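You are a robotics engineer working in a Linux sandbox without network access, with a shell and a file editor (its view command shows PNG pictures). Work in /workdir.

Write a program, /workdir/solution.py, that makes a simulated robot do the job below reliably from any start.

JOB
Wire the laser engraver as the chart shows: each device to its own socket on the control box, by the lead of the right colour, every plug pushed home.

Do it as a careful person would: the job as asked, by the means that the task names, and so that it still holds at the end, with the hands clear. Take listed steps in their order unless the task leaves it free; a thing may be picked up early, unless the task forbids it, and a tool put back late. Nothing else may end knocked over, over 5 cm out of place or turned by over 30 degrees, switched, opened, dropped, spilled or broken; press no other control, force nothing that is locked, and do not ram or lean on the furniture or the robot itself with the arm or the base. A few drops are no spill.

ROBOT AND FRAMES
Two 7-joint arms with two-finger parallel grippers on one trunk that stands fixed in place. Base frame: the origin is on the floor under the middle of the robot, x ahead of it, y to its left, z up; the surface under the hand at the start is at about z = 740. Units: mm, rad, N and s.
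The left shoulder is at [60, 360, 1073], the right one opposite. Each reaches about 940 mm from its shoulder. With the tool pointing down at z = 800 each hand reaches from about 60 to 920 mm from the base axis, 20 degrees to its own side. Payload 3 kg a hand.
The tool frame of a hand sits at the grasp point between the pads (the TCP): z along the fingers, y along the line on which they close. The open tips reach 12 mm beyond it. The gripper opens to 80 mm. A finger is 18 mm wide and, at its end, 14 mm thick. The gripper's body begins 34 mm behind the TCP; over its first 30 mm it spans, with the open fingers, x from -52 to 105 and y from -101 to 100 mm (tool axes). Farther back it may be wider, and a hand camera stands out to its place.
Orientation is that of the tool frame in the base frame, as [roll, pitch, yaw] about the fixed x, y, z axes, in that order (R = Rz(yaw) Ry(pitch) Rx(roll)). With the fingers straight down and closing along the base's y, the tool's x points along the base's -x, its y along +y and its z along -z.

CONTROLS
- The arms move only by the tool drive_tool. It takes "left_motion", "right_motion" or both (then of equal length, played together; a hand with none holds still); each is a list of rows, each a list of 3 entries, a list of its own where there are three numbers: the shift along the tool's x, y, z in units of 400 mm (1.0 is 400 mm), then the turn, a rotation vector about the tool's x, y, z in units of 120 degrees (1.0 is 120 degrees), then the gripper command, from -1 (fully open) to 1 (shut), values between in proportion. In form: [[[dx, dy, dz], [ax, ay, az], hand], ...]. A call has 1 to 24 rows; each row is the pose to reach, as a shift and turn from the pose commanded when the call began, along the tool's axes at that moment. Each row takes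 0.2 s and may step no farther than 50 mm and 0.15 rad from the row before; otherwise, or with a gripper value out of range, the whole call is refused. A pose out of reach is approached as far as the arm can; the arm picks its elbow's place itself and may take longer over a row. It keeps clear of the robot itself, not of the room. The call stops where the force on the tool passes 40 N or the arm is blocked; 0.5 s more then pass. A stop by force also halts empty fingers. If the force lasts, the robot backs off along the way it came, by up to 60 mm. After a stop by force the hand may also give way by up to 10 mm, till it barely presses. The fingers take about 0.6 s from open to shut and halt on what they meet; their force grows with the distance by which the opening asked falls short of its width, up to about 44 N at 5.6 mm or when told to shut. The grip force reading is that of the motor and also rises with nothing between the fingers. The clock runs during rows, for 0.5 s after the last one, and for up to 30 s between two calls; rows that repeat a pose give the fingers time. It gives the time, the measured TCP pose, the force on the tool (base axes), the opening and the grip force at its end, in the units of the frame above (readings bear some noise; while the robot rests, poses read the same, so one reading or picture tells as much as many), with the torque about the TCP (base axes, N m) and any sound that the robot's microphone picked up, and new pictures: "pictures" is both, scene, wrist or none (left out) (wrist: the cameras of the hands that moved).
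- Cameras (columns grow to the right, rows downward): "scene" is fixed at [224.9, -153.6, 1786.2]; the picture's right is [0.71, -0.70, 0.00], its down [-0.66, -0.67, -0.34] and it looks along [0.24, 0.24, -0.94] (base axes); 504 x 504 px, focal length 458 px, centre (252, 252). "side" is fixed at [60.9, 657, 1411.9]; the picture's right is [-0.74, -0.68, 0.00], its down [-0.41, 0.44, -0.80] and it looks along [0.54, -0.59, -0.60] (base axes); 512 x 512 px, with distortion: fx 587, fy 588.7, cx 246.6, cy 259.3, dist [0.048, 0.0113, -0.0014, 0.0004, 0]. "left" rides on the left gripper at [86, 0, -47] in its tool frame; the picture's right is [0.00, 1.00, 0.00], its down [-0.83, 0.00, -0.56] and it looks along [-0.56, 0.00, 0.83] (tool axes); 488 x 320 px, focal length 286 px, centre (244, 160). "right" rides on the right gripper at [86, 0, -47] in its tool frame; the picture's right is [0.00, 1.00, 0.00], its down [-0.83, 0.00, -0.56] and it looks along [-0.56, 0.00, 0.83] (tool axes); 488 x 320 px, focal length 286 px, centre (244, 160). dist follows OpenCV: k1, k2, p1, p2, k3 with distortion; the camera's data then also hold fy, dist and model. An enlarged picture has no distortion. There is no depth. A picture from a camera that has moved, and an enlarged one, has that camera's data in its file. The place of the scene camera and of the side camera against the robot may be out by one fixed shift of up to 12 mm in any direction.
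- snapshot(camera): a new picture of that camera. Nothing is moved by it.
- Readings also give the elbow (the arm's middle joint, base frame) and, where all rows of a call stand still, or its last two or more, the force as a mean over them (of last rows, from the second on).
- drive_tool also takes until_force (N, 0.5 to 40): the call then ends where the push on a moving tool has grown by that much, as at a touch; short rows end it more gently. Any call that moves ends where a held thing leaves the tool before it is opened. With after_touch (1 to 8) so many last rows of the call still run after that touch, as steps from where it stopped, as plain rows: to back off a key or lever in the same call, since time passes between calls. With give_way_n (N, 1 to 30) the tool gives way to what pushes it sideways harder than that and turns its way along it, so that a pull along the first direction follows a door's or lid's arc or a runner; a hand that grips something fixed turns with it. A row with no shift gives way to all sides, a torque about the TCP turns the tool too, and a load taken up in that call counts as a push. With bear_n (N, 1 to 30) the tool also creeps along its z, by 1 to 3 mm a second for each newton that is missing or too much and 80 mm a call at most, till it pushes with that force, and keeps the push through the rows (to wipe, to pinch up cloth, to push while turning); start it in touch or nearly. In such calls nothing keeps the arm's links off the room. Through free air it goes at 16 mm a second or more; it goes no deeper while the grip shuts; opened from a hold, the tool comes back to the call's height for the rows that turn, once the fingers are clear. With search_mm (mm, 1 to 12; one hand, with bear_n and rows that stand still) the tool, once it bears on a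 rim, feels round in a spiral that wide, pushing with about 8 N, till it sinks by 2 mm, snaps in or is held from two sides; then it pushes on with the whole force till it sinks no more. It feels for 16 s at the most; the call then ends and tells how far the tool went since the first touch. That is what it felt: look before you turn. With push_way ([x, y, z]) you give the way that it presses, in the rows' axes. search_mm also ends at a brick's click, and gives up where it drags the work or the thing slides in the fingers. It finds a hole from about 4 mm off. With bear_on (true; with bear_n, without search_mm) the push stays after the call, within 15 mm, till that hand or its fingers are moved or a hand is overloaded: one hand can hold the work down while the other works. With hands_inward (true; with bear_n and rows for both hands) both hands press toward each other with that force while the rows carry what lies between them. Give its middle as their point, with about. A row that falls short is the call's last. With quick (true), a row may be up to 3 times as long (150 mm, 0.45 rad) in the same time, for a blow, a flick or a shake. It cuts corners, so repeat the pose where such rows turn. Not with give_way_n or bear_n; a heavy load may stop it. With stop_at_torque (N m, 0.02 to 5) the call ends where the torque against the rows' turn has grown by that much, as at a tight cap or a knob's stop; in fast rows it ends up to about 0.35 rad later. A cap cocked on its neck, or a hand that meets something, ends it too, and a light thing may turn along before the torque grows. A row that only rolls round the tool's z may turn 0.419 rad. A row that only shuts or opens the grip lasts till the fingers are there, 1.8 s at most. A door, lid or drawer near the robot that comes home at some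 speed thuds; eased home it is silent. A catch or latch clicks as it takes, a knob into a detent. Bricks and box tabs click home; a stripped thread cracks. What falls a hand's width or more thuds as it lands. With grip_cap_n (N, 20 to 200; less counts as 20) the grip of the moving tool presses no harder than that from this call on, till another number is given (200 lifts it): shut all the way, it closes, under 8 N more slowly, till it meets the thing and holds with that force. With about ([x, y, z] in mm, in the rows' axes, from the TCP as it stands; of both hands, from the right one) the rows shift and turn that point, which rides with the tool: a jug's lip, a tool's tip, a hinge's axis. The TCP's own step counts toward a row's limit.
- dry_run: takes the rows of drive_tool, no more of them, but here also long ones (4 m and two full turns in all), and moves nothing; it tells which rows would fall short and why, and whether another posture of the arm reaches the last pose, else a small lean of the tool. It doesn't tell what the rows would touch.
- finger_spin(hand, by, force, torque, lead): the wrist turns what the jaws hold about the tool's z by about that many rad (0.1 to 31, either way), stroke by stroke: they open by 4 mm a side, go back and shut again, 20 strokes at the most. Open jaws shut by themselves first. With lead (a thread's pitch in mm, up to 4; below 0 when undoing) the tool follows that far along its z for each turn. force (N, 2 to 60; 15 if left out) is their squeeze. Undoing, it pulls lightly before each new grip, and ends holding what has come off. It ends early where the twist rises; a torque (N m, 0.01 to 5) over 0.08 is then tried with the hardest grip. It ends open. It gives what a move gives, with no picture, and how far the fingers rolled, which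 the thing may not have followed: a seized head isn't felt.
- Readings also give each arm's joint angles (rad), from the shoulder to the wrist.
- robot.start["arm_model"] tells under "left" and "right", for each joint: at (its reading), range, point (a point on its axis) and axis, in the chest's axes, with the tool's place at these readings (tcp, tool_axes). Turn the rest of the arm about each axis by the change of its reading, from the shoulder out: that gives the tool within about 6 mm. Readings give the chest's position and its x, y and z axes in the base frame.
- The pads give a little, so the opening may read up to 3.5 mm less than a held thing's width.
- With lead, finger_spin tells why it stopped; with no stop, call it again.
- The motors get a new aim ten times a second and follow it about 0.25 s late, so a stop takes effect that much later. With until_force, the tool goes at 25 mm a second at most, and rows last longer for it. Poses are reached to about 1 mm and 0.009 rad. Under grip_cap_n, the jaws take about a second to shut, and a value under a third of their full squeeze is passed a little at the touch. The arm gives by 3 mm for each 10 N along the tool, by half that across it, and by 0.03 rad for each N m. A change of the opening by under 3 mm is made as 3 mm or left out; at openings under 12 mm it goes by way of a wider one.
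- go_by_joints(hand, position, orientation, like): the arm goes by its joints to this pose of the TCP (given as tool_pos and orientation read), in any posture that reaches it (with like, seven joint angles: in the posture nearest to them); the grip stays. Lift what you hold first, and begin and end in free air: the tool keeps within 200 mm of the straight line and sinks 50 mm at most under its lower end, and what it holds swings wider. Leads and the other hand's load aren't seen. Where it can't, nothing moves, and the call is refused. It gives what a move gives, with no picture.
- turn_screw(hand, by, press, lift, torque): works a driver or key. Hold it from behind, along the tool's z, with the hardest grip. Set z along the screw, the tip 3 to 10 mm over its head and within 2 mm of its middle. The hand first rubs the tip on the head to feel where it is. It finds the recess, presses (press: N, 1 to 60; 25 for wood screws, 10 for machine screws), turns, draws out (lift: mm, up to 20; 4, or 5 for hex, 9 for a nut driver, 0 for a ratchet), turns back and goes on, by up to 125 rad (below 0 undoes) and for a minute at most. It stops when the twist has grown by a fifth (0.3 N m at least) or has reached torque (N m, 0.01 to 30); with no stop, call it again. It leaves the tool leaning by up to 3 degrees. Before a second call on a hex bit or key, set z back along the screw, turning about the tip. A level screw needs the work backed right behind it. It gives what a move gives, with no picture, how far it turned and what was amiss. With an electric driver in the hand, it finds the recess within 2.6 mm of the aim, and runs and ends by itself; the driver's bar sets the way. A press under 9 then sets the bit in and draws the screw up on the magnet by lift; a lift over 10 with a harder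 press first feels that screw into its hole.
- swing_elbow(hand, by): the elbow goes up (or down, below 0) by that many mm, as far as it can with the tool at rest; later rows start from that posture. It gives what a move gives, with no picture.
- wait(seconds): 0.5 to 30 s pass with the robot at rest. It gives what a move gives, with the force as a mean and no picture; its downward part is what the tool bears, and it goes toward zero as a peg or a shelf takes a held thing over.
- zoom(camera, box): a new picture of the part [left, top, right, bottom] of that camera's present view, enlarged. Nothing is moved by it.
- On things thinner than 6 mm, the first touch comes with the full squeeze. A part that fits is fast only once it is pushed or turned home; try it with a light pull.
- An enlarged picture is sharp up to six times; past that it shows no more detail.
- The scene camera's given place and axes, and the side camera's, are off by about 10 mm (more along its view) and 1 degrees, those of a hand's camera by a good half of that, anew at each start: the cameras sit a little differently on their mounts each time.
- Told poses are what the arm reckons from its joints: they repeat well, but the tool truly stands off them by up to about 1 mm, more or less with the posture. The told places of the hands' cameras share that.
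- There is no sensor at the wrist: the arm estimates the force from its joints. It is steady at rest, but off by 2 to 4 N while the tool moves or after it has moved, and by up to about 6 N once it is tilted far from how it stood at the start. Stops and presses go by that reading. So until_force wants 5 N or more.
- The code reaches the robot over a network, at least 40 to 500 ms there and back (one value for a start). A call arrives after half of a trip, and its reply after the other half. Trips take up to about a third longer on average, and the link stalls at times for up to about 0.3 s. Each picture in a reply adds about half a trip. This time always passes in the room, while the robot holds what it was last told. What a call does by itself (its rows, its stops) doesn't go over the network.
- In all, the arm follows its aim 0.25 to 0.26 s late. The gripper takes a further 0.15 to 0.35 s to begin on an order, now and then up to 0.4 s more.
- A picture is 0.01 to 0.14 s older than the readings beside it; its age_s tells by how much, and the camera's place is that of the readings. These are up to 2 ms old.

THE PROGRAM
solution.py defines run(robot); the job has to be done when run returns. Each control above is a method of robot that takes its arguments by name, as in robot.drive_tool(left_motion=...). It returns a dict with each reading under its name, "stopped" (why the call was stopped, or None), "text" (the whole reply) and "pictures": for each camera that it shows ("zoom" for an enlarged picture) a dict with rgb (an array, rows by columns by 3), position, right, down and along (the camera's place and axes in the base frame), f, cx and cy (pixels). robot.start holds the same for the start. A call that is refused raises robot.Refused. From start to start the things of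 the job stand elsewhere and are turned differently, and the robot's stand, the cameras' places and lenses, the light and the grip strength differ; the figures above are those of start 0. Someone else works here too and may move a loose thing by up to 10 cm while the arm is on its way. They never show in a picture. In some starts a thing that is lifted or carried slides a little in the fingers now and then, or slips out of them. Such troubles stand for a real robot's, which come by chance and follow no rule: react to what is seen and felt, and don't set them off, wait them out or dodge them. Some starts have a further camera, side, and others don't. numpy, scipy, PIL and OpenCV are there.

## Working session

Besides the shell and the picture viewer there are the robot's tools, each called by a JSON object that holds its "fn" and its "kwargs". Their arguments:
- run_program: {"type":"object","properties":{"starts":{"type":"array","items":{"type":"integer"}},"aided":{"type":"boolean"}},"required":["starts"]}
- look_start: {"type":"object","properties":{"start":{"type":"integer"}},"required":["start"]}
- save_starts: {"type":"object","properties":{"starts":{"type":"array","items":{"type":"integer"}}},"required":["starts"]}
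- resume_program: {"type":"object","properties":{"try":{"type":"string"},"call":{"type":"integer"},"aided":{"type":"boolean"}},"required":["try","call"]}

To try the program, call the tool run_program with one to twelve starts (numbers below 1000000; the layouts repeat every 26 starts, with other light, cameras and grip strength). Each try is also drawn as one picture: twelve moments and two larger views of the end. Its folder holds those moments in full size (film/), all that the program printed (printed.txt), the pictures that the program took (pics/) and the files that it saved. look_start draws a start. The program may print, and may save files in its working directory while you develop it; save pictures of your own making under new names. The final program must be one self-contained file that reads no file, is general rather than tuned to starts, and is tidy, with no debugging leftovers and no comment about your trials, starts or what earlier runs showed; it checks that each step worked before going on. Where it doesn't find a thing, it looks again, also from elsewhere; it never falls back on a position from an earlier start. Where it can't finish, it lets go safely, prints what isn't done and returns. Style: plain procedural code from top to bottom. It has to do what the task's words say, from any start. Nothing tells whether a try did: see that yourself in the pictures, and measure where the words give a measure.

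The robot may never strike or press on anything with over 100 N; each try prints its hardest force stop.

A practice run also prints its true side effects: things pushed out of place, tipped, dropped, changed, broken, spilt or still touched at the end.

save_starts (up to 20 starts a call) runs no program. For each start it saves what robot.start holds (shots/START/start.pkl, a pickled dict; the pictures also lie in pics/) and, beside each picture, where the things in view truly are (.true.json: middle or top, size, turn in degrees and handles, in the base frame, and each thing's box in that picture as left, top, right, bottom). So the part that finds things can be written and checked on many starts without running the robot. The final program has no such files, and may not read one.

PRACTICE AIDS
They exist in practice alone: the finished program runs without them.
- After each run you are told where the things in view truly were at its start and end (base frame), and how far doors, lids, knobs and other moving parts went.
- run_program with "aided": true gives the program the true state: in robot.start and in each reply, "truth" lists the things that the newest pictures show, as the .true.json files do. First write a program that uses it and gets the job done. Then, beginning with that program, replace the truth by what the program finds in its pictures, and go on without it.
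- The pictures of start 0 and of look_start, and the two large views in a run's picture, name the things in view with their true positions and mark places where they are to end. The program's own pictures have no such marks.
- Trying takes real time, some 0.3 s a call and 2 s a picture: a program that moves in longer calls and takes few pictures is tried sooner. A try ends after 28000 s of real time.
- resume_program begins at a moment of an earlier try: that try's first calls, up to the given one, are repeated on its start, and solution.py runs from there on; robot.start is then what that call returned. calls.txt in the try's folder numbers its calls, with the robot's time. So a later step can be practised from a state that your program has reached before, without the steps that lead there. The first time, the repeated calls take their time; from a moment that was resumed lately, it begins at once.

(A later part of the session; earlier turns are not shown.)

```bash
cd /workdir; python3 brief.py 025_start6 | cut -c1-330; diff src_020/g_hands.py src/g_hands.py | head -80
```

```text
== 025_start6
#60 blue(41,41,-110d,0.73) pinch put[-78,49]g27.0
#77 blue(116,91,-110d,0.68) pinch put[-24,7]g30.6
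#94 blue(89,93,-80d,0.66) pinch put[-72,14]g27.7
#111 blue(86,96,-90d,0.68) pinch-16 put[-75,14]g27.0 STOP#121[1,0,12] put[-33,49]g17.6
#132 blue(119,98,-70d,0.64) pinch-16 put[-1,-49]g29.5
#149 blue(118,50,-70d,0.67) pinch put[-29,-49]g27.4
#166 blue(142,2,-90d,0.82) pinch put[-82,-21]g27.0
  survey#198 9 white(215,-71,70d,0.81) white(175,-84,70d,0.79) orange(46,-195,60d,0.73) orange(82,-173,60d,0.72) yellow(245,-183,120d,0.70) yellow(283,-203,110d,0.37,cov)
#198 orange(46,-195,60d,0.73) pinch put[-74,56]g27.7
#215 orange(110,-142,70d,0.70) pinch put[-25,14]g27.0
#232 orange(131,-126,70d,0.67) grip g13.3/6.5 g12.6/13.9 g13.3/6.6 no grip 0.70
#260 orange(81,-164,30d,0.76) grip g13.3/6.8 g12.6/14.1 g12.6/14.3 g13.3/6.5 no grip 28.10
#292 orange(83,-165,30d,0.70) grip-16 g13.3/6.7 g12.6/14.3 g12.6/14.0 g13.0/9.7 | Y-dev snap d6.0
#330 orange(134,-113,110d,0.62) grip-16 g13.3/6.6 STOP#342[0,-1,23] g13.3/6.4 no grip 0.70
  survey#367 9 orange(136,-109,110d,0.56)
#367 orange(136,-109,110d,0.56) pinch put[-21,-35]g27.7
  survey#391 5 red(204,28,-50d,0.70) green(300,65,-80d,0.70) red(171,55,-50d,0.68) green(256,73,-80d,0.67) blue(244,-18,-110d,0.59) blue(226,-16,-90d,0.58)
#391 red(171,55,-50d,0.68) grip g13.3/6.6 g12.6/14.1 g12.6/13.8 g13.3/6.5 no grip 28.10
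#423 red(168,57,-50d,0.66) grip-16 g13.3/6.5 g12.6/13.9 g12.6/13.8 g13.3/7.3 no grip 28.10
#455 red(167,59,-50d,0.62) pinch put[25,21]g26.3
#472 red(164,47,-50d,0.56) pinch-16 put[22,21]g27.0
#489 red(140,70,-40d,0.72) grip g13.3/6.5 g12.6/14.1 g12.6/13.9 g13.3/6.6 no grip 28.10
#521 red(140,71,-40d,0.68) grip-16 g13.3/7.3 g12.6/13.7 g12.6/13.9 g13.0/8.0 no grip 28.10
#553 red(139,73,-40d,0.62) pinch put[-16,-21]g13.0
  survey#585 9 white(215,-71,70d,0.82) white(175,-85,70d,0.80) yellow(245,-183,120d,0.70) orange(146,-135,120d,0.64) yellow(283,-202,110d,0.40)
#585 orange(146,-135,120d,0.64) grip-16 g13.3/6.6 g12.6/13.8 g13.3/7.1 g12.6/13.4 | Y-box snap d7.9
  survey#630 5 red(204,29,-50d,0.70) green(300,65,-80d,0.69) green(257,71,-80d,0.67) blue(225,-16,-90d,0.64) blue(245,-18,-110d,0.63) red(154,50,-40d,0.55)
#630 red(204,29,-50d,0.70) pinch put[62,70]g27.4
#647 red(134,103,-30d,0.67) grip g13.3/7.1 g12.6/14.1 g13.3/6.4 no grip 0.70
#677 red(137,106,-30d,0.66) grip-16 g9.7/9.7
#692 red(122,99,-30d,0.60) pinch put[0,28]g13.0
#709 red(117,128,-20d,0.67) grip g13.3/6.7 g12.6/13.8 g12.6/13.9 g13.3/6.6 no grip 28.10
#741 red(118,127,-20d,0.59) grip-16 g13.3/6.3 g12.6/13.7 g12.6/14.1 g13.3/7.0 no grip 28.10
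#773 red(119,128,-10d,0.54) pinch put[-7,-28]g13.0
  survey#805 9 white(215,-71,70d,0.82) white(175,-85,70d,0.81) yellow(244,-183,120d,0.69) yellow(283,-202,110d,0.40,cov)
#805 white(175,-85,70d,0.81) grip g13.3/7.8 g12.6/14.0 g13.3/7.2 g12.6/14.5 no grip 27.70
#837 white(177,-87,70d,0.74) grip-16 g13.3/6.4 g12.6/14.0 g12.6/14.4 g13.3/6.4 no grip 28.10
#869 white(177,-87,70d,0.65) pinch put[43,-14]g27.0
#886 white(130,-102,60d,0.72) grip g13.3/6.9 g12.6/14.3 g13.3/6.7 no grip 0.00
#914 white(133,-107,60d,0.74) grip-16 g13.0/9.8 | LASER-dev snap d6.1
#937 white(216,-71,70d,0.75) grip g13.3/6.6 g12.6/14.1 g12.6/13.9 g13.3/6.4 no grip 28.10
#969 white(216,-72,70d,0.71) grip-16 g13.0/8.1 g12.6/13.6 g13.3/6.6 no grip 0.00
#1006 red(126,100,-20d,0.53) pinch-16 put[6,42]g13.0
#1023 red(119,143,0d,0.52) pinch-16 put[-2,-28]g13.0
  survey#1054 9 red(147,48,-50d,0.68) red(119,117,-10d,0.44)
#1054 red(147,48,-50d,0.68) grip g13.3/6.4 g12.6/14.2 g12.6/14.0 g13.3/6.7 no grip 23.00
  survey#1100 9 red(147,50,-50d,0.62) red(118,116,-10d,0.48)
#1100 red(147,50,-50d,0.62) grip-16 g13.3/6.6 g12.6/14.0 g12.6/13.9 g13.3/6.7 no grip 23.00
  survey#1146 9 red(146,51,-50d,0.52) red(118,115,-10d,0.44)
#1146 red(146,51,-50d,0.52) pinch-16 put[26,14]g27.0
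#1163 red(123,62,-40d,0.53) pinch-16 put[-3,-35]g13.0
#1180 red(125,26,-50d,0.69) grip g13.3/6.7 g12.6/14.1 g12.6/13.8 g13.3/6.2 no grip 28.10
#1213 white(234,-67,80d,0.62) pinch put[-26,7]g27.0
#1230 white(254,-61,90d,0.62) grip g13.3/6.6 g12.6/14.1 g12.6/14.5 g13.3/6.4 no grip 28.10
#1262 white(251,-67,90d,0.63) grip-16 g13.0/7.8 g12.6/13.9 g13.0/12.0 | LASER-box None d3.1 [15.6 -0.5 2.9] push:None | LASER-box None d4.5 [16.5 0.2 4.6] push:None put[39,0]g13.0
#1308 white(207,-61,90d,0.69) pinch put[-24,0]g27.0
#1325 white(234,-58,90d,0.71) grip-16 g13.0/9.8 | LASER-box snap d7.9
#1359 red(100,102,-10d,0.67) grip g13.3/6.5 g12.6/14.0 g13.3/7.4 no grip 0.00 UNTWIST True [-1.564, -0.449, 1.918, 2.2
#1388 red(100,110,0d,0.63) grip-16 g13.3/6.5 g12.6/14.1 g12.6/13.7 g13.3/6.6 no grip 28.10
#1420 red(101,111,0d,0.60) pinch put[-19,-28]g13.0
#1437 red(120,76,-10d,0.54) grip-16 g13.3/7.8 g12.6/14.4 g13.3/7.3 g12.6/15.1 no grip 19.80
#1469 red(119,76,-20d,0.54) grip-16 g13.3/8.7 | POWER-dev snap d6.0
#1492 red(124,56,-90d,0.65) grip g13.3/6.5 g12.6/14.1 g12.6/14.1 g13.3/6.5 no grip 28.10
  survey#1538 9 red(123,58,-90d,0.37)
#1538 red(123,58,-90d,0.37) pinch-16 put[-30,-14]g27.0
  survey#1570 9 yellow(286,-205,110d,0.55) yellow(269,-205,110d,0.48)
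#1570 yellow(269,-205,110d,0.48) pinch put[36,7]g40.0
  survey#1601 9 yellow(286,-205,110d,0.49) yellow(269,-202,110d,0.49)
#1601 yellow(269,-202,110d,0.49) pinch-16 put[31,14]g27.0
#1618 yellow(238,-189,110d,0.62) grip g13.3/7.0 g12.6/14.1 g12.6/13.8 g13.3/6.5 no grip 28.10
#1650 yellow(238,-185,120d,0.59) grip-16 g13.3/6.7 g12.6/14.1 g12.6/13.5 g13.0/10.9 | X-dev snap d8.3 UNTWIST True [-1.834, -0.752, 1.714, 2.2
#1689 yellow(302,-219,120d,0.65) grip g13.3/6.5 g12.6/14.4 g13.3/6.7 no grip 0.70
#1717 yellow(302,-217,120d,0.59) grip-16 g13.3/6.7 g12.6/13.6 g12.6/14.1 g13.3/8.3 no grip 28.10
#1749 yellow(300,-218,120d,0.55) pinch put[34,14]g27.0
#1781 blue(176,-1,-70d,0.72) pinch put[42,-7]g29.9
#1798 blue(138,-8,-90d,0.72) grip g13.3/6.6 g12.6/14.0 g13.3/8.3 g12.6/14.2 no grip 27.70
#1830 blue(140,-7,-90d,0.64) grip-16 g13.3/6.4 g12.6/13.8 g13.3/6.7 g12.6/13.8 no grip 27.70
#1862 blue(140,-12,-90d,0.60) pinch-16 put[-21,-35]g27.0
#1879 blue(163,-45,-90d,0.73) pinch put[37,0]g27.0
#1896 blue(126,-44,-90d,0.70) grip g13.3/6.4 g12.6/14.2 g12.6/14.2 g13.0/8.4 no grip 28.10
#1928 blue(125,-40,-90d,0.63) grip-16 g13.3/6.7 g12.6/14.0 g13.0/13.8 g13.3/6.5 no grip 28.10
#1965 yellow(266,-202,120d,0.59) grip g13.3/6.7 g12.6/13.8 g12.6/13.9 g13.3/7.5 no grip 28.10
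#2001 yellow(266,-200,110d,0.54) grip-16 g13.3/6.6 g12.6/14.3 g12.6/13.4 | X-box snap d9.9
7,13c7,15
<     if not move(s, hand, [*plan.position[:2], 900], (plan.angles[0], 0)):
<         return None
<     s.robot.tag = 'hover'  #DBG
<     near = find_plugs(s, corrected(snapshot(s, hand), s.mount[hand]), plug.centre, 45, per_mm=2)
<     dbg(s, 'hover', *[show(s, p) for p in near])  #DBG
<     again = [other for other in near if other.colour == plug.colour and apart(plug, other) < 12]
<     if not again:
---
>     for shift in ([0, 0, 140], [-60, 0, 170], [-20, 60, 180]):
>         move(s, hand, plan.position + shift, (plan.angles[0], 0))
>         s.robot.tag = 'hover'  #DBG
>         near = find_plugs(s, corrected(snapshot(s, hand), s.mount[hand]), plug.centre, 45, per_mm=2)
>         dbg(s, 'hover', *[show(s, p) for p in near])  #DBG
>         again = [other for other in near if other.colour == plug.colour and apart(plug, other) < 12]
>         if again:
>             break
>     else:
36c38
<     for _ in range(3):
---
>     for _ in range(4):
40c42
<         hold_still(s, hand, 7, bear_n=15, push_way=(-tool_axes(plan.angles)[2]).tolist())
---
>         move(s, hand, position - [0, 0, 34], step=1.5, until_force=25)
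43c45
<         move(s, hand, here + [0, 0, 6], grip_cap_n=200)
---
>         move(s, hand, here + [0, 0, 3], grip_cap_n=200)
45c47
<         if abs(above - GRIP_ABOVE) < 2.8:
---
>         if abs(above - GRIP_ABOVE) < 2.4:
48c50
<         position = position + [0, 0, np.clip(1.4 * (GRIP_ABOVE - above), -4, 6)]
---
>         position = position + [0, 0, (GRIP_ABOVE - above) * (1.5 if above < GRIP_ABOVE else 1)]
87c89,91
<     if plan.manner == "high":
---
>     empty = empty_sockets(s, plan.socket.colour)
>     span = np.linalg.norm(empty[0].place - empty[-1].place)
>     if span > 150:      # a long lead's first plug goes high, or its stiff cord would push the other about
92,95c96,98
<         start = here[1]
<         if plan.manner == "from the middle":    # the other plug then stays behind, beside the socket
<             start = SIDE[hand] * min(SIDE[hand] * start, SIDE[hand] * before[1] - 120)
<         level = here[2] + (80 if plan.manner == "low" else 55)
---
>         start, level = here[1], here[2] + 80
>         if span > 0:    # a short lead's comes from the middle, which leaves the other beside the socket
>             start, level = SIDE[hand] * min(SIDE[hand] * start, SIDE[hand] * before[1] - 120), level - 25
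125c128
<         if "snap" not in s.heard and depth > 2:
---
>         if "snap" not in s.heard and 2 < depth < 10:
132c135
<         if not holding(s, hand):
---
>         if depth >= 10 or not holding(s, hand):     # the plug has turned or slid in the fingers
148a152,184
> def fetch_by_cord(s, hand, colour):
>     """Bring out a plug that hangs over the edge or lies hidden: lift its cord and lay it down anew."""
>     seated, empty = sorted((socket for socket in s.sockets if socket.colour == colour),
>                            key=lambda socket: not socket.filled)
>     points = np.vstack([find_cord(s, view, colour) for view in s.views])
>     if not seated.filled or len(points) < 20:
>         return
>     place = points[np.linalg.norm(points - seated.place, axis=1).argmax()]
>     set_opening(s, hand, 36, wait=False)
>     for step in ("hover", "descend"):
>         points = points[np.linalg.norm(points - place, axis=1) < 25]
>         if len(points) < 5:
>             return
>         place = points.mean(0)
>         along = np.linalg.svd(points - place, full_matrices=False)[2][0]
>         yaw = (np.degrees(np.arctan2(along[1], along[0])) + 90) % 180 - 90
>         dbg(s, 'cord', step, s.front - place[0], place[1] - s.box[1], yaw, len(points))  #DBG
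>         if step == "hover":
```

```bash
cd /workdir; sed -n '230,250p' runs/025_start6/calls.txt | cut -c1-260; grep -v " $" runs/025_start6/joints.txt | grep -o "stopped.*" | sed 's/[0-9.]\+/N/g' | sort | uniq -c | sort -rn | head; grep -n "120" runs/025_start6/joints.txt | grep stopped | head
```

```text
230 441.0 s snapshot
231 444.9 s drive_tool
232 445.0 s snapshot
233 450.4 s drive_tool
234 450.5 s snapshot
235 452.6 s drive_tool
236 455.6 s drive_tool
237 457.3 s drive_tool
238 459.4 s drive_tool
239 462.2 s drive_tool
240 463.6 s drive_tool
241 465.2 s drive_tool
242 466.2 s drive_tool
243 468.5 s drive_tool
244 471.3 s drive_tool
245 472.6 s drive_tool
246 474.3 s drive_tool
247 475.2 s drive_tool
248 477.5 s drive_tool
249 481.0 s drive_tool
250 482.4 s drive_tool
     41 stopped in row N (left hand): the force on the tool changed by as muc
     32 stopped in row N (right hand): the force on the tool changed by as mu
     21 stopped in row N (right hand): the force on the tool changed by as muc
     20 stopped in row N (left hand): the force on the tool changed by as much
     11 stopped in row N (right hand): the force on the tool passed its limit
      7 stopped in row N (right hand): it sank and bears again, or is held fro
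      6 stopped in row N (left hand): the force on the tool passed its limit a
      1 stopped in row N (left hand): it sank and bears again, or is held from
983:1202 l [533, 92, 753] [-45, 8, 0] q[-0.2, 0.7, 0.6, 2.2, -1.1, 0.4, 0.5] e[327, 370, 1261] F[1, 0, 1] g13.7  stopped in row 11 (left hand): the force on the tool passed its limit 
```

```bash
cd /workdir; grep "MISS" runs/025_start6/debug.txt | grep -v "changed by" | cut -c1-420 | head -20; grep "MISS" runs/025_start6/debug.txt | grep -o "stopped[^[]*" | sed 's/[0-9.]\+/N/g' | sort | uniq -c | sort -rn
```

```text
[462 #239] MISS right [531.5 -75.  724. ] [74.8  8.   0.1] [ 1.7 -0.3 29.5] [ 0.1  0.2 -0.4] stopped in row 11 (right hand): the force on the tool passed its limit at 40 N (the readings are from after the stop); the commanded pose is now the measured one [0.1, 0.64, 0.36, 2.22, -0.43, 0.24, -0.52]
[548 #282] MISS right [ 574.3 -108.9  723.9] [30.   7.6  0.2] [ 0.5  1.2 29.6] [ 0.1  0.3 -0.2] stopped in row 12 (right hand): the force on the tool passed its limit at 40 N (the readings are from after the stop); the commanded pose is now the measured one [0.19, 0.65, 0.21, 2.16, -0.44, 0.23, 0.25]
[584 #299] MISS right [ 573.7 -108.4  724. ] [29.6  8.  -0.1] [ 1.2  0.3 29.7] [0.  0.5 0. ] stopped in row 11 (right hand): the force on the tool passed its limit at 40 N (the readings are from after the stop); the commanded pose is now the measured one [0.2, 0.64, 0.19, 2.16, -0.44, 0.22, 0.26]
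[826 #413] MISS left [488.6 123.3 724.7] [-55.    8.   -0.2] [ 0.9  0.2 28.8] [-0.1  0.3  0.2] stopped in row 11 (left hand): the force on the tool passed its limit at 40 N (the readings are from after the stop); the commanded pose is now the measured one [0.05, 0.55, 0.3, 2.41, -0.68, 0.11, 0.02]
[862 #430] MISS left [490.9 124.6 724. ] [-49.9   8.1  -0.1] [-0.2 -0.4 29.5] [-0.   0.2  0.1] stopped in row 9 (left hand): the force on the tool passed its limit at 40 N (the readings are from after the stop); the commanded pose is now the measured one [0.08, 0.55, 0.28, 2.41, -0.7, 0.1, 0.13]
[993 #496] MISS left [518.5 136.1 724. ] [-44.7   8.1  -0.1] [ 1.  -0.1 29.5] [-0.1  0.3  0.1] stopped in row 11 (left hand): the force on the tool passed its limit at 40 N (the readings are from after the stop); the commanded pose is now the measured one [-0.07, 0.6, 0.38, 2.32, -0.84, 0.18, 0.27]
[1018 #511] MISS left [518.5 136.1 724.8] [-44.8   7.7  -0.3] [ 0.2 -0.4 28.9] [0.  0.  0.1] stopped in row 10 (left hand): the force on the tool passed its limit at 40 N (the readings are from after the stop); the commanded pose is now the measured one [-0.08, 0.6, 0.39, 2.32, -0.81, 0.2, 0.25]
[1054 #528] MISS left [518.4 136.8 724. ] [-39.7   8.5   0.2] [ 0.9 -0.5 30.3] [-0.1  0.4  0.2] stopped in row 11 (left hand): the force on the tool passed its limit at 40 N (the readings are from after the stop); the commanded pose is now the measured one [-0.03, 0.59, 0.34, 2.33, -0.87, 0.16, 0.4]
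[1079 #543] MISS left [518.4 136.8 724. ] [-39.9   7.9   0.1] [ 0.5  0.1 31. ] [-0.1  0.5  0.2] stopped in row 9 (left hand): the force on the tool passed its limit at 40 N (the readings are from after the stop); the commanded pose is now the measured one [-0.04, 0.59, 0.35, 2.33, -0.84, 0.18, 0.37]
[1506 #748] MISS left [537.5 189.6 724. ] [-14.6   7.8  -0.1] [ 0.2 -0.3 29.3] [-0.1 -0.  -0. ] stopped in row 9 (left hand): the force on the tool passed its limit at 40 N (the readings are from after the stop); the commanded pose is now the measured one [-0.06, 0.57, 0.27, 2.34, -0.84, 0.18, 0.74]
[1700 #844] MISS right [485.2 -36.2 724. ] [69.7  8.1 -0.1] [ 0.9  1.  29.4] [ 0.  -0.   0.1] stopped in row 9 (right hand): the force on the tool passed its limit at 40 N (the readings are from after the stop); the commanded pose is now the measured one [0.32, 0.59, 0.26, 2.29, -0.32, 0.18, -0.38]
[1726 #859] MISS right [485.2 -36.2 724.5] [69.9  8.2  0.1] [ 0.3  0.5 28.9] [-0.1  0.1 -0.1] stopped in row 11 (right hand): the force on the tool passed its limit at 40 N (the readings are from after the stop); the commanded pose is now the measured one [0.31, 0.59, 0.26, 2.29, -0.32, 0.17, -0.38]
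[1795 #893] MISS right [529.8 -49.8 724. ] [59.9  8.3  0. ] [ 0.6  0.4 29.9] [ 0.   0.2 -0.1] stopped in row 11 (right hand): the force on the tool passed its limit at 40 N (the readings are from after the stop); the commanded pose is now the measured one [0.23, 0.64, 0.28, 2.19, -0.4, 0.22, -0.21]
[1906 #944] MISS right [444.9 -20.2 724. ] [70.   8.1  0.2] [ 0.   1.2 29.6] [ 0.1  0.3 -0.1] stopped in row 9 (right hand): the force on the tool passed its limit at 40 N (the readings are from after the stop); the commanded pose is now the measured one [0.39, 0.56, 0.24, 2.36, -0.35, 0.12, -0.28]
[1968 #976] MISS right [444.3 -21.6 724. ] [70.   7.8 -0. ] [ 1.4  1.1 31.1] [ 0.   0.3 -0.1] stopped in row 9 (right hand): the force on the tool passed its limit at 40 N (the readings are from after the stop); the commanded pose is now the measured one [0.41, 0.55, 0.23, 2.37, -0.34, 0.13, -0.29]
[2158 #1076] MISS left [512.  115.7 724.7] [-50.1   8.   -0. ] [ 0.5 -0.4 29. ] [ 0.1 -0.   0.1] stopped in row 11 (left hand): the force on the tool passed its limit at 40 N (the readings are from after the stop); the commanded pose is now the measured one [-0.2, 0.66, 0.54, 2.28, -1.01, 0.28, 0.33]
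[2222 #1107] MISS left [512.4 116.7 724. ] [-50.2   8.1   0. ] [ 0.5 -0.3 29.6] [0.  0.1 0. ] stopped in row 10 (left hand): the force on the tool passed its limit at 40 N (the readings are from after the stop); the commanded pose is now the measured one [-0.31, 0.72, 0.64, 2.27, -1.14, 0.34, 0.4]
[2247 #1122] MISS left [512.4 116.7 724.7] [-50.1   8.2  -0. ] [ 0.8 -0.6 29. ] [-0.2  0.   0.1] stopped in row 10 (left hand): the force on the tool passed its limit at 40 N (the readings are from after the stop); the commanded pose is now the measured one [-0.3, 0.71, 0.63, 2.27, -1.13, 0.33, 0.39]
[2380 #1187] MISS left [532.4  92.7 724. ] [-44.9   7.9  -0.1] [ 0.5 -1.  29.7] [-0.1  0.3  0.1] stopped in row 11 (left hand): the force on the tool passed its limit at 40 N (the readings are from after the stop); the commanded pose is now the measured one [-0.23, 0.74, 0.62, 2.18, -1.08, 0.38, 0.47]
[2406 #1202] MISS left [532.4  92.7 724.5] [-44.7   8.1   0.1] [ 0.4 -0.6 28.7] [-0.3  0.1  0. ] stopped in row 11 (left hand): the force on the tool passed its limit at 40 N (the readings are from after the stop); the commanded pose is now the measured one [-0.22, 0.74, 0.6, 2.19, -1.06, 0.36, 0.46]
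     57 stopped in row N (left hand): the force on the tool changed by as much as was asked; the commanded pose now lies on the row's line, as far along as the tool got 
     51 stopped in row N (right hand): the force on the tool changed by as much as was asked; the commanded pose now lies on the row's line, as far along as the tool got 
     16 stopped in row N (left hand): the force on the tool passed its limit at N N (the readings are from after the stop); the commanded pose is now the measured one 
     15 stopped in row N (right hand): the force on the tool passed its limit at N N (the readings are from after the stop); the commanded pose is now the measured one 
```

```bash
cd /workdir; for r in 021_start11 022_start11 023_start11; do echo == $r; cut -c1-260 runs/$r/printed.txt | head -30; done; cat exp.py
```

```text
== 021_start11
start [612.6 144.4 757.6] [ 4.9 16.1 -0. ] F [1.0, 0.4, -0.9] T [-0.02, 0.01, 0.13] gap 28.1 0.1 [(array([ 9.4, -0.2, -5.6]), 752.0, 67, -177.0)] None 
shut 0 [612.8 144.2 757.3] [ 4.9 16.1 -0. ] F [1.1, 0.2, -1.0] T [0.01, 0.04, 0.13] gap 14.1 20.6 [(array([ 9.2,  0. , -5.3]), 752.0, 68, -175.0)] None 
  bear 15 [612.8 145.5 755.6] [ 4.8 16.8  0.2] F [-4.6, -4.1, 14.0] T [0.02, -0.06, -0.04] gap 14.1 20.6 [(array([10.2, -0.4, -4.6]), 751.0, 71, -175.0)] None 
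  bear 22 [613.  145.6 754. ] [ 4.8 16.2  0. ] F [-7.3, -6.8, 20.9] T [-0.15, 0.31, 0.0] gap 14.1 20.4 [(array([10.1,  0.6, -3. ]), 751.0, 74, -175.0)] None 
  bear 30 [613.1 145.6 753.9] [ 4.8 16.2  0. ] F [-11.5, -11.0, 31.7] T [-0.27, 0.51, 0.03] gap 14.1 20.5 [(array([10. ,  0.6, -2.9]), 751.0, 74, -175.0)] None 
  firm [613.1 145.6 754. ] [ 4.8 16.2  0.1] F [-4.9, -4.4, 15.5] T [-0.09, 0.37, -0.04] gap 14.1 35.1 [(array([10. ,  0.6, -3. ]), 751.0, 74, -175.0)] None 
  open [613.  145.7 754. ] [ 4.8 16.2  0. ] F [0.1, -0.9, 0.2] T [0.14, 0.13, 0.21] gap 28.1 0.0 [(array([ 9. , -0.5, -2. ]), 752.0, 68, -174.0)] None 
shut 5 [612.4 142.8 754.1] [ 4.8 16.2  0. ] F [-0.1, 0.1, 0.1] T [0.07, 0.17, -0.01] gap 14.1 21.0 [(array([ 9.7,  0.4, -2.1]), 752.0, 67, -175.0)] None 
  bear 15 [612.8 143.2 754.1] [ 4.8 16.3  0. ] F [-3.4, -3.7, 15.4] T [-0.08, 0.24, 0.04] gap 14.1 20.7 [(array([ 9.2,  0. , -2.1]), 752.0, 67, -175.0)] None 
  bear 22 [612.8 143.2 754.1] [ 4.8 16.3  0. ] F [-6.0, -6.5, 22.4] T [-0.14, 0.31, 0.05] gap 14.1 21.3 [(array([ 9.2,  0. , -2.1]), 752.0, 67, -175.0)] None 
  bear 30 [612.8 143.2 754.1] [ 4.8 16.3  0. ] F [-8.6, -9.3, 29.3] T [-0.22, 0.36, 0.07] gap 14.1 21.1 [(array([ 9.2,  0. , -2.1]), 752.0, 67, -175.0)] None 
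  firm [612.9 143.4 754.1] [ 4.9 16.2  0. ] F [-4.0, -3.7, 14.0] T [0.1, 0.18, 0.1] gap 14.1 35.0 [(array([10.1, -0.3, -2.1]), 752.0, 67, -175.0)] None 
  open [612.8 143.4 754.1] [ 4.9 16.2 -0.1] F [-0.4, -0.1, -0.4] T [0.05, 0.05, 0.06] gap 28.1 0.1 [(array([ 9.2, -0.2, -2.1]), 752.0, 68, -175.0)] None 
shut 9 [612.6 143.5 758.5] [ 4.9 16.2 -0.1] F [-1.0, -0.9, -0.6] T [0.17, 0.08, 0.07] gap 13.3 20.3 [(array([ 9.4, -0.3, -6.5]), 752.0, 68, -175.0)] None 
  bear 15 [612.5 144.6 756.2] [ 4.7 17.   0.1] F [-6.5, -6.0, 15.4] T [0.11, -0.4, 0.04] gap 13.7 20.5 [(array([10.6,  0.5, -5.2]), 751.0, 73, -176.0)] None 
  bear 22 [612.4 145.3 754.1] [ 4.9 16.8  0. ] F [-10.2, -8.7, 23.5] T [0.08, -0.14, -0.04] gap 13.7 20.2 [(array([10.6, -0.2, -4.1]), 750.0, 78, -175.0)] None 
  bear 30 [612.5 145.4 754.1] [ 4.9 16.7  0. ] F [-12.5, -11.2, 30.4] T [0.0, -0.03, -0.03] gap 13.7 20.7 [(array([10.5, -0.3, -4.1]), 750.0, 79, -175.0)] None 
  firm [612.7 145.4 754.1] [ 4.9 16.5 -0. ] F [-6.5, -4.6, 14.1] T [0.14, -0.19, -0.05] gap 13.3 34.7 [(array([10.3, -0.3, -4.1]), 750.0, 78, -175.0)] None 
  open [612.5 145.4 754.1] [ 4.9 16.5 -0. ] F [-1.0, -1.2, -1.6] T [0.23, -0.1, 0.02] gap 28.1 0.0 [(array([ 9.4, -1.2, -2.1]), 752.0, 69, -175.0)] None 
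== 022_start11
== 023_start11
def run(robot):
    s = restore(robot, '020_start6', 'AIR-dev AIR-box FAN-dev FAN-box POWER-dev POWER-box Y-dev Y-box LASER-dev LASER-box X-box'.split()); hand = 'right'
    wire_lead(s, hand)
    wire_lead(s, hand)
    park(s, hand); save(s)
```

```bash
cd /workdir; for r in $(ls runs | grep -E '^(019|020)' | sort -V); do echo -n "$r: "; grep gripped runs/$r/debug.txt | awk '{printf "%.1f/%.1f ", $4, $5}'; echo; done; for r in $(ls runs | grep -E '^(025)' | sort -V); do echo -n "$r: "; grep gripped runs/$r/debug.txt | head -24 | awk '{printf "%.1f/%.1f ", $4, $5}'; echo; done
```

```text
019_start0: 12.9/10.0 12.9/10.1 12.9/10.1 12.9/10.5 12.9/10.4 12.9/9.9 12.9/10.8 12.9/11.3 12.9/10.8 12.9/10.1 12.9/10.4 12.9/10.5 
019_start2: 13.4/10.7 13.3/11.3 13.4/9.9 13.4/11.0 13.1/11.0 13.4/10.4 13.4/11.1 13.4/10.3 13.1/10.6 13.1/10.3 13.3/11.2 13.4/11.3 
019_start4: 13.0/9.6 13.0/10.6 13.0/10.2 13.0/10.3 13.2/10.2 13.0/11.3 13.0/10.3 13.0/10.9 13.0/11.1 13.0/10.5 13.0/10.5 13.0/11.1 13.0/10.9 
019_start5: 12.9/10.1 12.9/10.0 12.9/9.7 12.9/10.9 12.9/10.8 12.9/10.8 12.9/11.4 12.9/10.3 12.9/10.6 12.9/11.2 12.9/11.0 12.9/10.8 12.9/10.9 12.9/10.9 
020_start1: 13.1/8.5 13.1/10.9 13.1/11.1 13.1/10.2 13.1/10.1 13.1/10.7 13.1/11.3 13.1/11.6 13.1/11.0 13.1/11.3 13.1/10.9 13.1/11.6 
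020_start3: 
020_start6: 13.0/9.7 13.0/10.9 13.0/9.8 13.0/11.1 13.0/10.6 13.0/11.3 13.0/10.8 13.0/11.2 13.0/10.9 13.0/10.5 13.0/10.8 
020_start7: 13.2/10.7 13.0/11.3 13.2/8.9 13.2/10.6 13.0/11.1 13.2/10.2 13.2/10.8 13.2/11.1 13.2/8.5 13.0/10.7 13.2/11.2 13.0/10.7 
020_start8: 13.1/10.3 13.1/11.2 13.1/9.9 13.1/10.5 13.1/6.6 12.9/13.1 13.1/9.4 12.9/11.2 13.1/10.6 13.1/10.6 13.1/10.6 12.9/10.9 13.1/10.7 
020_start9: 12.9/8.8 12.9/11.6 12.9/10.2 12.9/11.0 12.9/10.9 12.9/11.8 12.9/10.4 12.9/11.2 12.9/11.3 12.9/11.0 12.9/10.6 12.9/9.5 
020_start10: 13.4/10.1 13.2/11.2 13.0/10.8 13.4/8.2 14.1/10.7 13.0/11.8 13.0/10.7 13.4/10.3 13.4/10.7 13.0/11.1 13.2/10.8 13.0/11.3 13.0/10.5 13.2/10.4 
020_start11: 12.9/9.5 12.9/9.6 12.9/10.0 12.9/10.1 12.9/10.6 12.9/11.3 12.9/10.9 12.9/10.8 12.9/11.1 12.9/11.1 15.2/9.9 13.7/9.0 14.1/8.9 14.1/11.2 14.1/10.1 14.1/9.3 14.1/9.3 14.1/9.5 14.1/7.0 13.3/11.0 14.1/7.6 13.3/10.3 14.1/9.1 13.3/9.9 13.3/7.1 12.9/11.8 14.1/8.7 13.3/6.3 12.9/11.4 
025_start3: 12.9/9.0 13.2/7.3 12.5/14.2 12.9/11.6 13.2/8.2 13.2/9.0 13.2/7.9 12.9/7.6 12.5/14.2 12.5/14.0 12.9/10.0 12.9/9.4 12.9/9.2 12.9/10.0 13.2/10.3 13.2/7.4 12.5/15.3 12.9/11.2 12.9/9.3 12.9/7.9 12.5/14.1 12.9/10.7 12.9/9.2 
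025_start6: 13.3/6.5 12.6/13.9 13.3/6.6 13.3/6.8 12.6/14.1 12.6/14.3 13.3/6.5 13.3/6.7 12.6/14.3 12.6/14.0 13.0/9.7 13.3/6.6 13.3/6.4 13.3/6.6 12.6/14.1 12.6/13.8 13.3/6.5 13.3/6.5 12.6/13.9 12.6/13.8 13.3/7.3 13.3/6.5 12.6/14.1 12.6/13.9 
025_start12: 13.5/6.4 13.1/13.4 13.5/11.1 13.5/10.0 13.3/11.1 13.1/11.0 13.5/11.2 13.1/10.4 13.5/10.4 13.3/6.3 13.5/6.3 13.5/9.9 13.1/8.8 13.3/11.0 13.1/11.1 13.5/11.2 
025_start13: 13.1/9.9 13.1/8.1 12.8/14.2 13.1/8.9 13.1/7.7 12.8/14.1 13.1/11.9 13.1/8.3 12.8/14.7 13.1/7.3 12.8/14.0 13.1/9.3 13.1/7.7 12.8/13.8 13.1/6.3 13.1/6.2 12.8/13.8 12.8/13.7 13.1/10.6 13.1/7.0 12.8/14.7 13.0/11.7 13.1/9.7 13.1/9.9 
025_start14: 13.3/10.2 13.3/10.8 13.3/9.4 13.3/10.0 13.3/11.2 13.3/9.4 13.3/8.0 12.9/13.8 13.3/6.5 12.9/14.4 13.3/10.6 13.3/10.1 13.3/10.6 13.3/10.5 13.3/8.6 13.3/10.7 
025_start15: 13.3/6.1 12.6/13.0 13.0/7.3 12.6/13.3 13.3/6.5 12.6/14.0 12.6/13.9 13.3/7.7 13.3/6.5 12.6/13.7 12.6/14.1 13.3/6.5 13.3/5.9 13.3/6.1 13.3/6.1 12.6/13.4 13.3/6.6 12.6/14.4 13.3/7.6 12.6/14.4 13.3/6.5 12.6/14.1 12.6/13.9 13.3/6.5 
025_start16: 12.9/9.4 12.9/10.1 12.9/8.5 12.9/12.5 12.9/11.5 12.9/10.6 12.9/10.6 12.9/10.7 12.9/10.8 12.9/10.6 12.9/10.6 12.9/10.8 12.9/11.3 
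025_start17: 13.1/10.3 13.2/6.9 12.8/13.8 12.8/13.3 13.1/8.6 13.2/7.8 12.8/14.6 13.2/7.6 12.8/14.8 13.2/7.5 12.8/15.4 13.1/9.0 13.3/6.5 13.1/10.3 13.1/9.4 13.2/6.8 12.8/14.3 13.1/11.6 13.1/11.0 13.2/7.8 12.8/14.3 13.2/7.3 12.8/14.1 13.2/7.4 
```

```bash
cd /workdir; for r in $(ls runs | grep -E '^(019|020|024|025)' | sort -V); do echo "$r: $(grep -c 'passed its limit' runs/$r/joints.txt)"; done; grep -h 'passed its limit' runs/0{19,20}*/joints.txt | cut -c1-130; for r in 020_start8 020_start11; do grep -E "gripped" runs/$r/debug.txt | awk '$5<7.5'; done
```

```text
019_start0: 0
019_start2: 0
019_start4: 0
019_start5: 0
020_start1: 0
020_start3: 0
020_start6: 0
020_start7: 0
020_start8: 0
020_start9: 0
020_start10: 1
020_start11: 4
024_start6: 0
025_start3: 4
025_start6: 38
025_start12: 2
025_start13: 6
025_start14: 0
025_start15: 11
025_start16: 1
025_start17: 8
288 r [755, -41, 805] [0, 5, -1] q[0.3, 1.0, 0.1, 1.3, -0.2, 0.8, 0.6] e[348, -246, 1177] F[-6, -2, -1] g14.1  stopped in row 6 (r
405 r [694, 143, 785] [7, 14, -3] q[1.0, 1.3, -0.6, 1.0, 0.5, 0.9, 0.4] e[266, -108, 1101] F[-7, 1, -2] g13.3  stopped in row 6 (r
486 r [705, 137, 807] [0, 6, -2] q[0.7, 1.3, -0.1, 0.6, 0.0, 1.2, 0.7] e[312, -152, 1064] F[-4, -2, 2] g14.1  stopped in row 6 (ri
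527 r [705, 141, 805] [0, 7, -2] q[0.7, 1.3, -0.1, 0.6, -0.0, 1.1, 0.7] e[312, -152, 1069] F[-6, -3, 1] g14.1  stopped in row 6 (r
667 r [705, 141, 803] [0, 6, -1] q[0.7, 1.3, 0.0, 0.6, -0.1, 1.1, 0.7] e[315, -156, 1065] F[-5, -4, 1] g14.1  stopped in row 6 (ri
[465 #230] gripped 13.10 6.60
[1558 #716] gripped 14.10 7.00
[1965 #915] gripped 13.30 7.10
[2169 #994] gripped 13.30 6.30
```

```bash
cd /workdir; sed -n '/^236 /,/^248 /p' runs/025_start6/joints.txt | cut -c1-200 | sed 's/q\[[^]]*\] e\[[^]]*\]//'; python3 brief.py 025_start12 025_start14 025_start16 | cut -c1-250
```

```text
236 r [538, -50, 758] [75, 8, 0]  F[0, -1, 0] g28.1  
237 r [532, -75, 758] [75, 8, 0]  F[0, 0, -1] g28.1  
238 r [532, -75, 758] [75, 8, 0]  F[0, 0, 0] g13.3  
239 r [533, -75, 754] [75, 8, 0]  F[0, 1, 0] g13.7  stopped in row 11 (right hand): the force on the tool passed its limit
240 r [533, -75, 756] [75, 8, 0]  F[-1, 1, -1] g13.3  
241 r [533, -75, 756] [75, 8, 0]  F[-1, 1, -1] g28.1  
242 r [532, -75, 765] [75, 8, 0]  F[0, 1, -1] g28.1  
243 r [532, -76, 765] [75, 8, 0]  F[0, 1, -1] g13.0  
244 r [532, -75, 761] [75, 8, 0]  F[-1, 0, 0] g13.0  stopped in row 11 (right hand): the force on the tool changed by as mu
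245 r [531, -75, 764] [75, 8, 0]  F[0, -1, -1] g12.6  
246 r [531, -75, 764] [75, 8, 0]  F[0, -1, -1] g27.7  
247 r [531, -75, 762] [75, 8, 0]  F[-1, 0, 0] g27.7  
248 r [532, -75, 762] [75, 8, 0]  F[0, -1, -1] g13.3  
== 025_start12
 MISS#41[-27,-35,0]
#60 blue(77,16,-80d,0.71) pinch put[-71,-49]g27.2
#77 blue(149,-32,-90d,0.75) pinch put[-26,0]g35.3
#94 blue(120,-20,-60d,0.63) pinch put[-70,-35]g27.2
#111 blue(193,-54,-60d,0.65) pinch put[30,21]g27.0
#128 blue(158,-31,-70d,0.64) grip g13.5/6.4 g13.1/13.4 | AIR-dev None d5.3 [14.9 0.5 3.4] push:None | AIR-dev None d7.6 [22.8 -1.4 7.7] push:None put[37,14]g13.1 STOP#162[0,0,5] put[-18,-42]g13.1 STOP#166[0,0,5] put[37,-42]g13.1 STOP#170[1,0,5]
#177 blue(125,-60,-70d,0.67) grip g13.5/11.1 | AIR-dev snap d8.1
#200 blue(222,87,-150d,0.70) pinch put[-26,28]g14.6
#218 orange(22,-107,100d,0.72) pinch put[-97,-7]g27.2
#235 orange(115,-114,100d,0.67) grip g13.5/10.0 | Y-dev snap d8.1
#258 orange(64,-106,40d,0.68) pinch put[-55,35]g13.1
#275 orange(117,-69,60d,0.70) grip g13.3/11.1 | Y-box snap d7.6
  survey#305 5 red(199,24,-90d,0.74) red(166,39,-100d,0.72) green(291,42,-100d,0.72) green(253,39,-100d,0.69) blue(224,119,-160d,0.60)
#305 red(166,39,-100d,0.72) grip g13.1/11.0 | POWER-dev snap d7.2
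#328 red(199,22,-80d,0.73) grip g13.5/11.2 | POWER-box snap d9.0
#352 white(180,-135,70d,0.72) grip g13.1/10.4 | LASER-dev snap d6.9
#375 white(214,-119,90d,0.82) grip g13.5/10.4 | LASER-box snap d8.3
#399 blue(153,138,-120d,0.65) grip no grip 4.60
#414 blue(123,127,-110d,0.63) grip g13.3/6.3 no grip 0.00
#434 blue(130,124,-120d,0.62) grip-16 g13.5/6.3 no grip 0.00
#452 blue(134,126,-120d,0.52) pinch put[-12,42]g27.2
#469 blue(143,143,-130d,0.53) grip-16 g13.5/9.9 | AIR-box snap d8.6
#493 yellow(273,-84,40d,0.67) grip g13.1/8.8 | X-dev snap d7.0
#516 yellow(300,-41,100d,0.68) grip g13.3/11.0 | X-box snap d9.8 MISS#546[-16,-35,5] MISS#548[-14,3,4]
#562 green(251,22,-110d,0.71) grip g13.1/11.1 | FAN-dev snap d7.1
#585 green(297,64,-130d,0.72) grip g13.5/11.2 | FAN-box snap d9.8 MISS#620[-18,-32,2] MISS#622[-17,8,2]
== 025_start14
#60 blue(80,103,-120d,0.70) pinch put[-38,70]g26.9 STOP#70[0,0,14] put[-87,35]g26.9
#81 blue(168,137,-110d,0.69) grip g13.3/10.2 | AIR-dev snap d5.7
#104 blue(104,85,-60d,0.71) grip g13.3/10.8 | AIR-box snap d5.6
#128 orange(92,-126,70d,0.74) pinch put[-84,35]g26.9
#145 orange(162,-97,90d,0.71) grip g13.3/9.4 | Y-dev snap d7.7
#168 orange(120,-99,50d,0.68) grip g13.3/10.0 | Y-box snap d6.0
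#192 red(121,-11,-90d,0.69) grip g13.3/11.2 | POWER-dev snap d5.9
#215 red(189,6,-90d,0.77) grip g13.3/9.4 | POWER-box snap d6.6 MISS#244[-3,-15,0]
  survey#253 9 white(198,-168,50d,0.80) yellow(263,-90,40d,0.70) yellow(286,-60,50d,0.69) white(158,-190,60d,0.43,cov)
#253 white(198,-168,50d,0.80) grip g13.3/8.0 g12.9/13.8 g13.3/6.5 g12.9/14.4 no grip 27.70
#287 white(155,-194,60d,0.53) grip
#299 white(155,-198,50d,0.57) grip-16 g13.3/10.6 | LASER-dev snap d7.1
#322 white(195,-150,90d,0.77) grip-16 g13.3/10.1 | LASER-box snap d7.0
#346 green(242,52,-80d,0.70) grip g13.3/10.6 | FAN-dev snap d5.8
#369 green(283,55,-130d,0.67) grip g13.3/10.5 | FAN-box snap d7.0
#393 yellow(263,-90,40d,0.68) grip g13.3/8.6 | X-dev snap d6.8
#416 yellow(301,-38,100d,0.70) grip g13.3/10.7 | X-box snap d7.0
== 025_start16
#60 blue(58,119,-90d,0.72) pinch put[-61,49]g27.4 STOP#70[0,0,13] put[-110,7]g27.4
#81 blue(167,127,-90d,0.72) grip g12.9/9.4 | AIR-dev snap d6.1
#104 blue(75,96,-40d,0.72) grip g12.9/10.1 | AIR-box snap d8.0
#128 orange(47,-156,90d,0.72) pinch put[-72,42]g27.0
#147 orange(118,-115,80d,0.62) pinch put[-23,35]g27.4
#164 orange(132,-82,80d,0.70) grip g12.9/8.5 g12.9/12.5 | Y-dev snap d7.8
#192 orange(68,-110,40d,0.65) pinch put[-52,35]g12.9
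#209 orange(114,-74,60d,0.69) grip g12.9/11.5 | Y-box snap d7.0
#233 red(106,9,-70d,0.69) grip g12.9/10.6 | POWER-dev snap d5.9
#256 red(154,6,-80d,0.70) grip g12.9/10.6 | POWER-box None d3.4 [16.9 0.4 2.6] STOP#273[-10,-1,1] push:None | POWER-box None d5.8 [18.2 1. 3.5] push:snap
#286 white(216,-26,120d,0.81) grip g12.9/10.7 | LASER-dev snap d9.7
#309 white(273,-69,120d,0.82) grip g12.9/10.8 | LASER-box snap d7.0
#333 green(257,64,-60d,0.70) grip g12.9/10.6 | FAN-dev snap d6.2
#356 green(267,66,-110d,0.65) grip-16 g12.9/10.6 | FAN-box snap d6.8
#380 yellow(262,-134,90d,0.68) grip g12.9/10.8 | X-dev snap d6.1
#403 yellow(304,-131,100d,0.64) grip g12.9/11.3 | X-box snap d6.6
```

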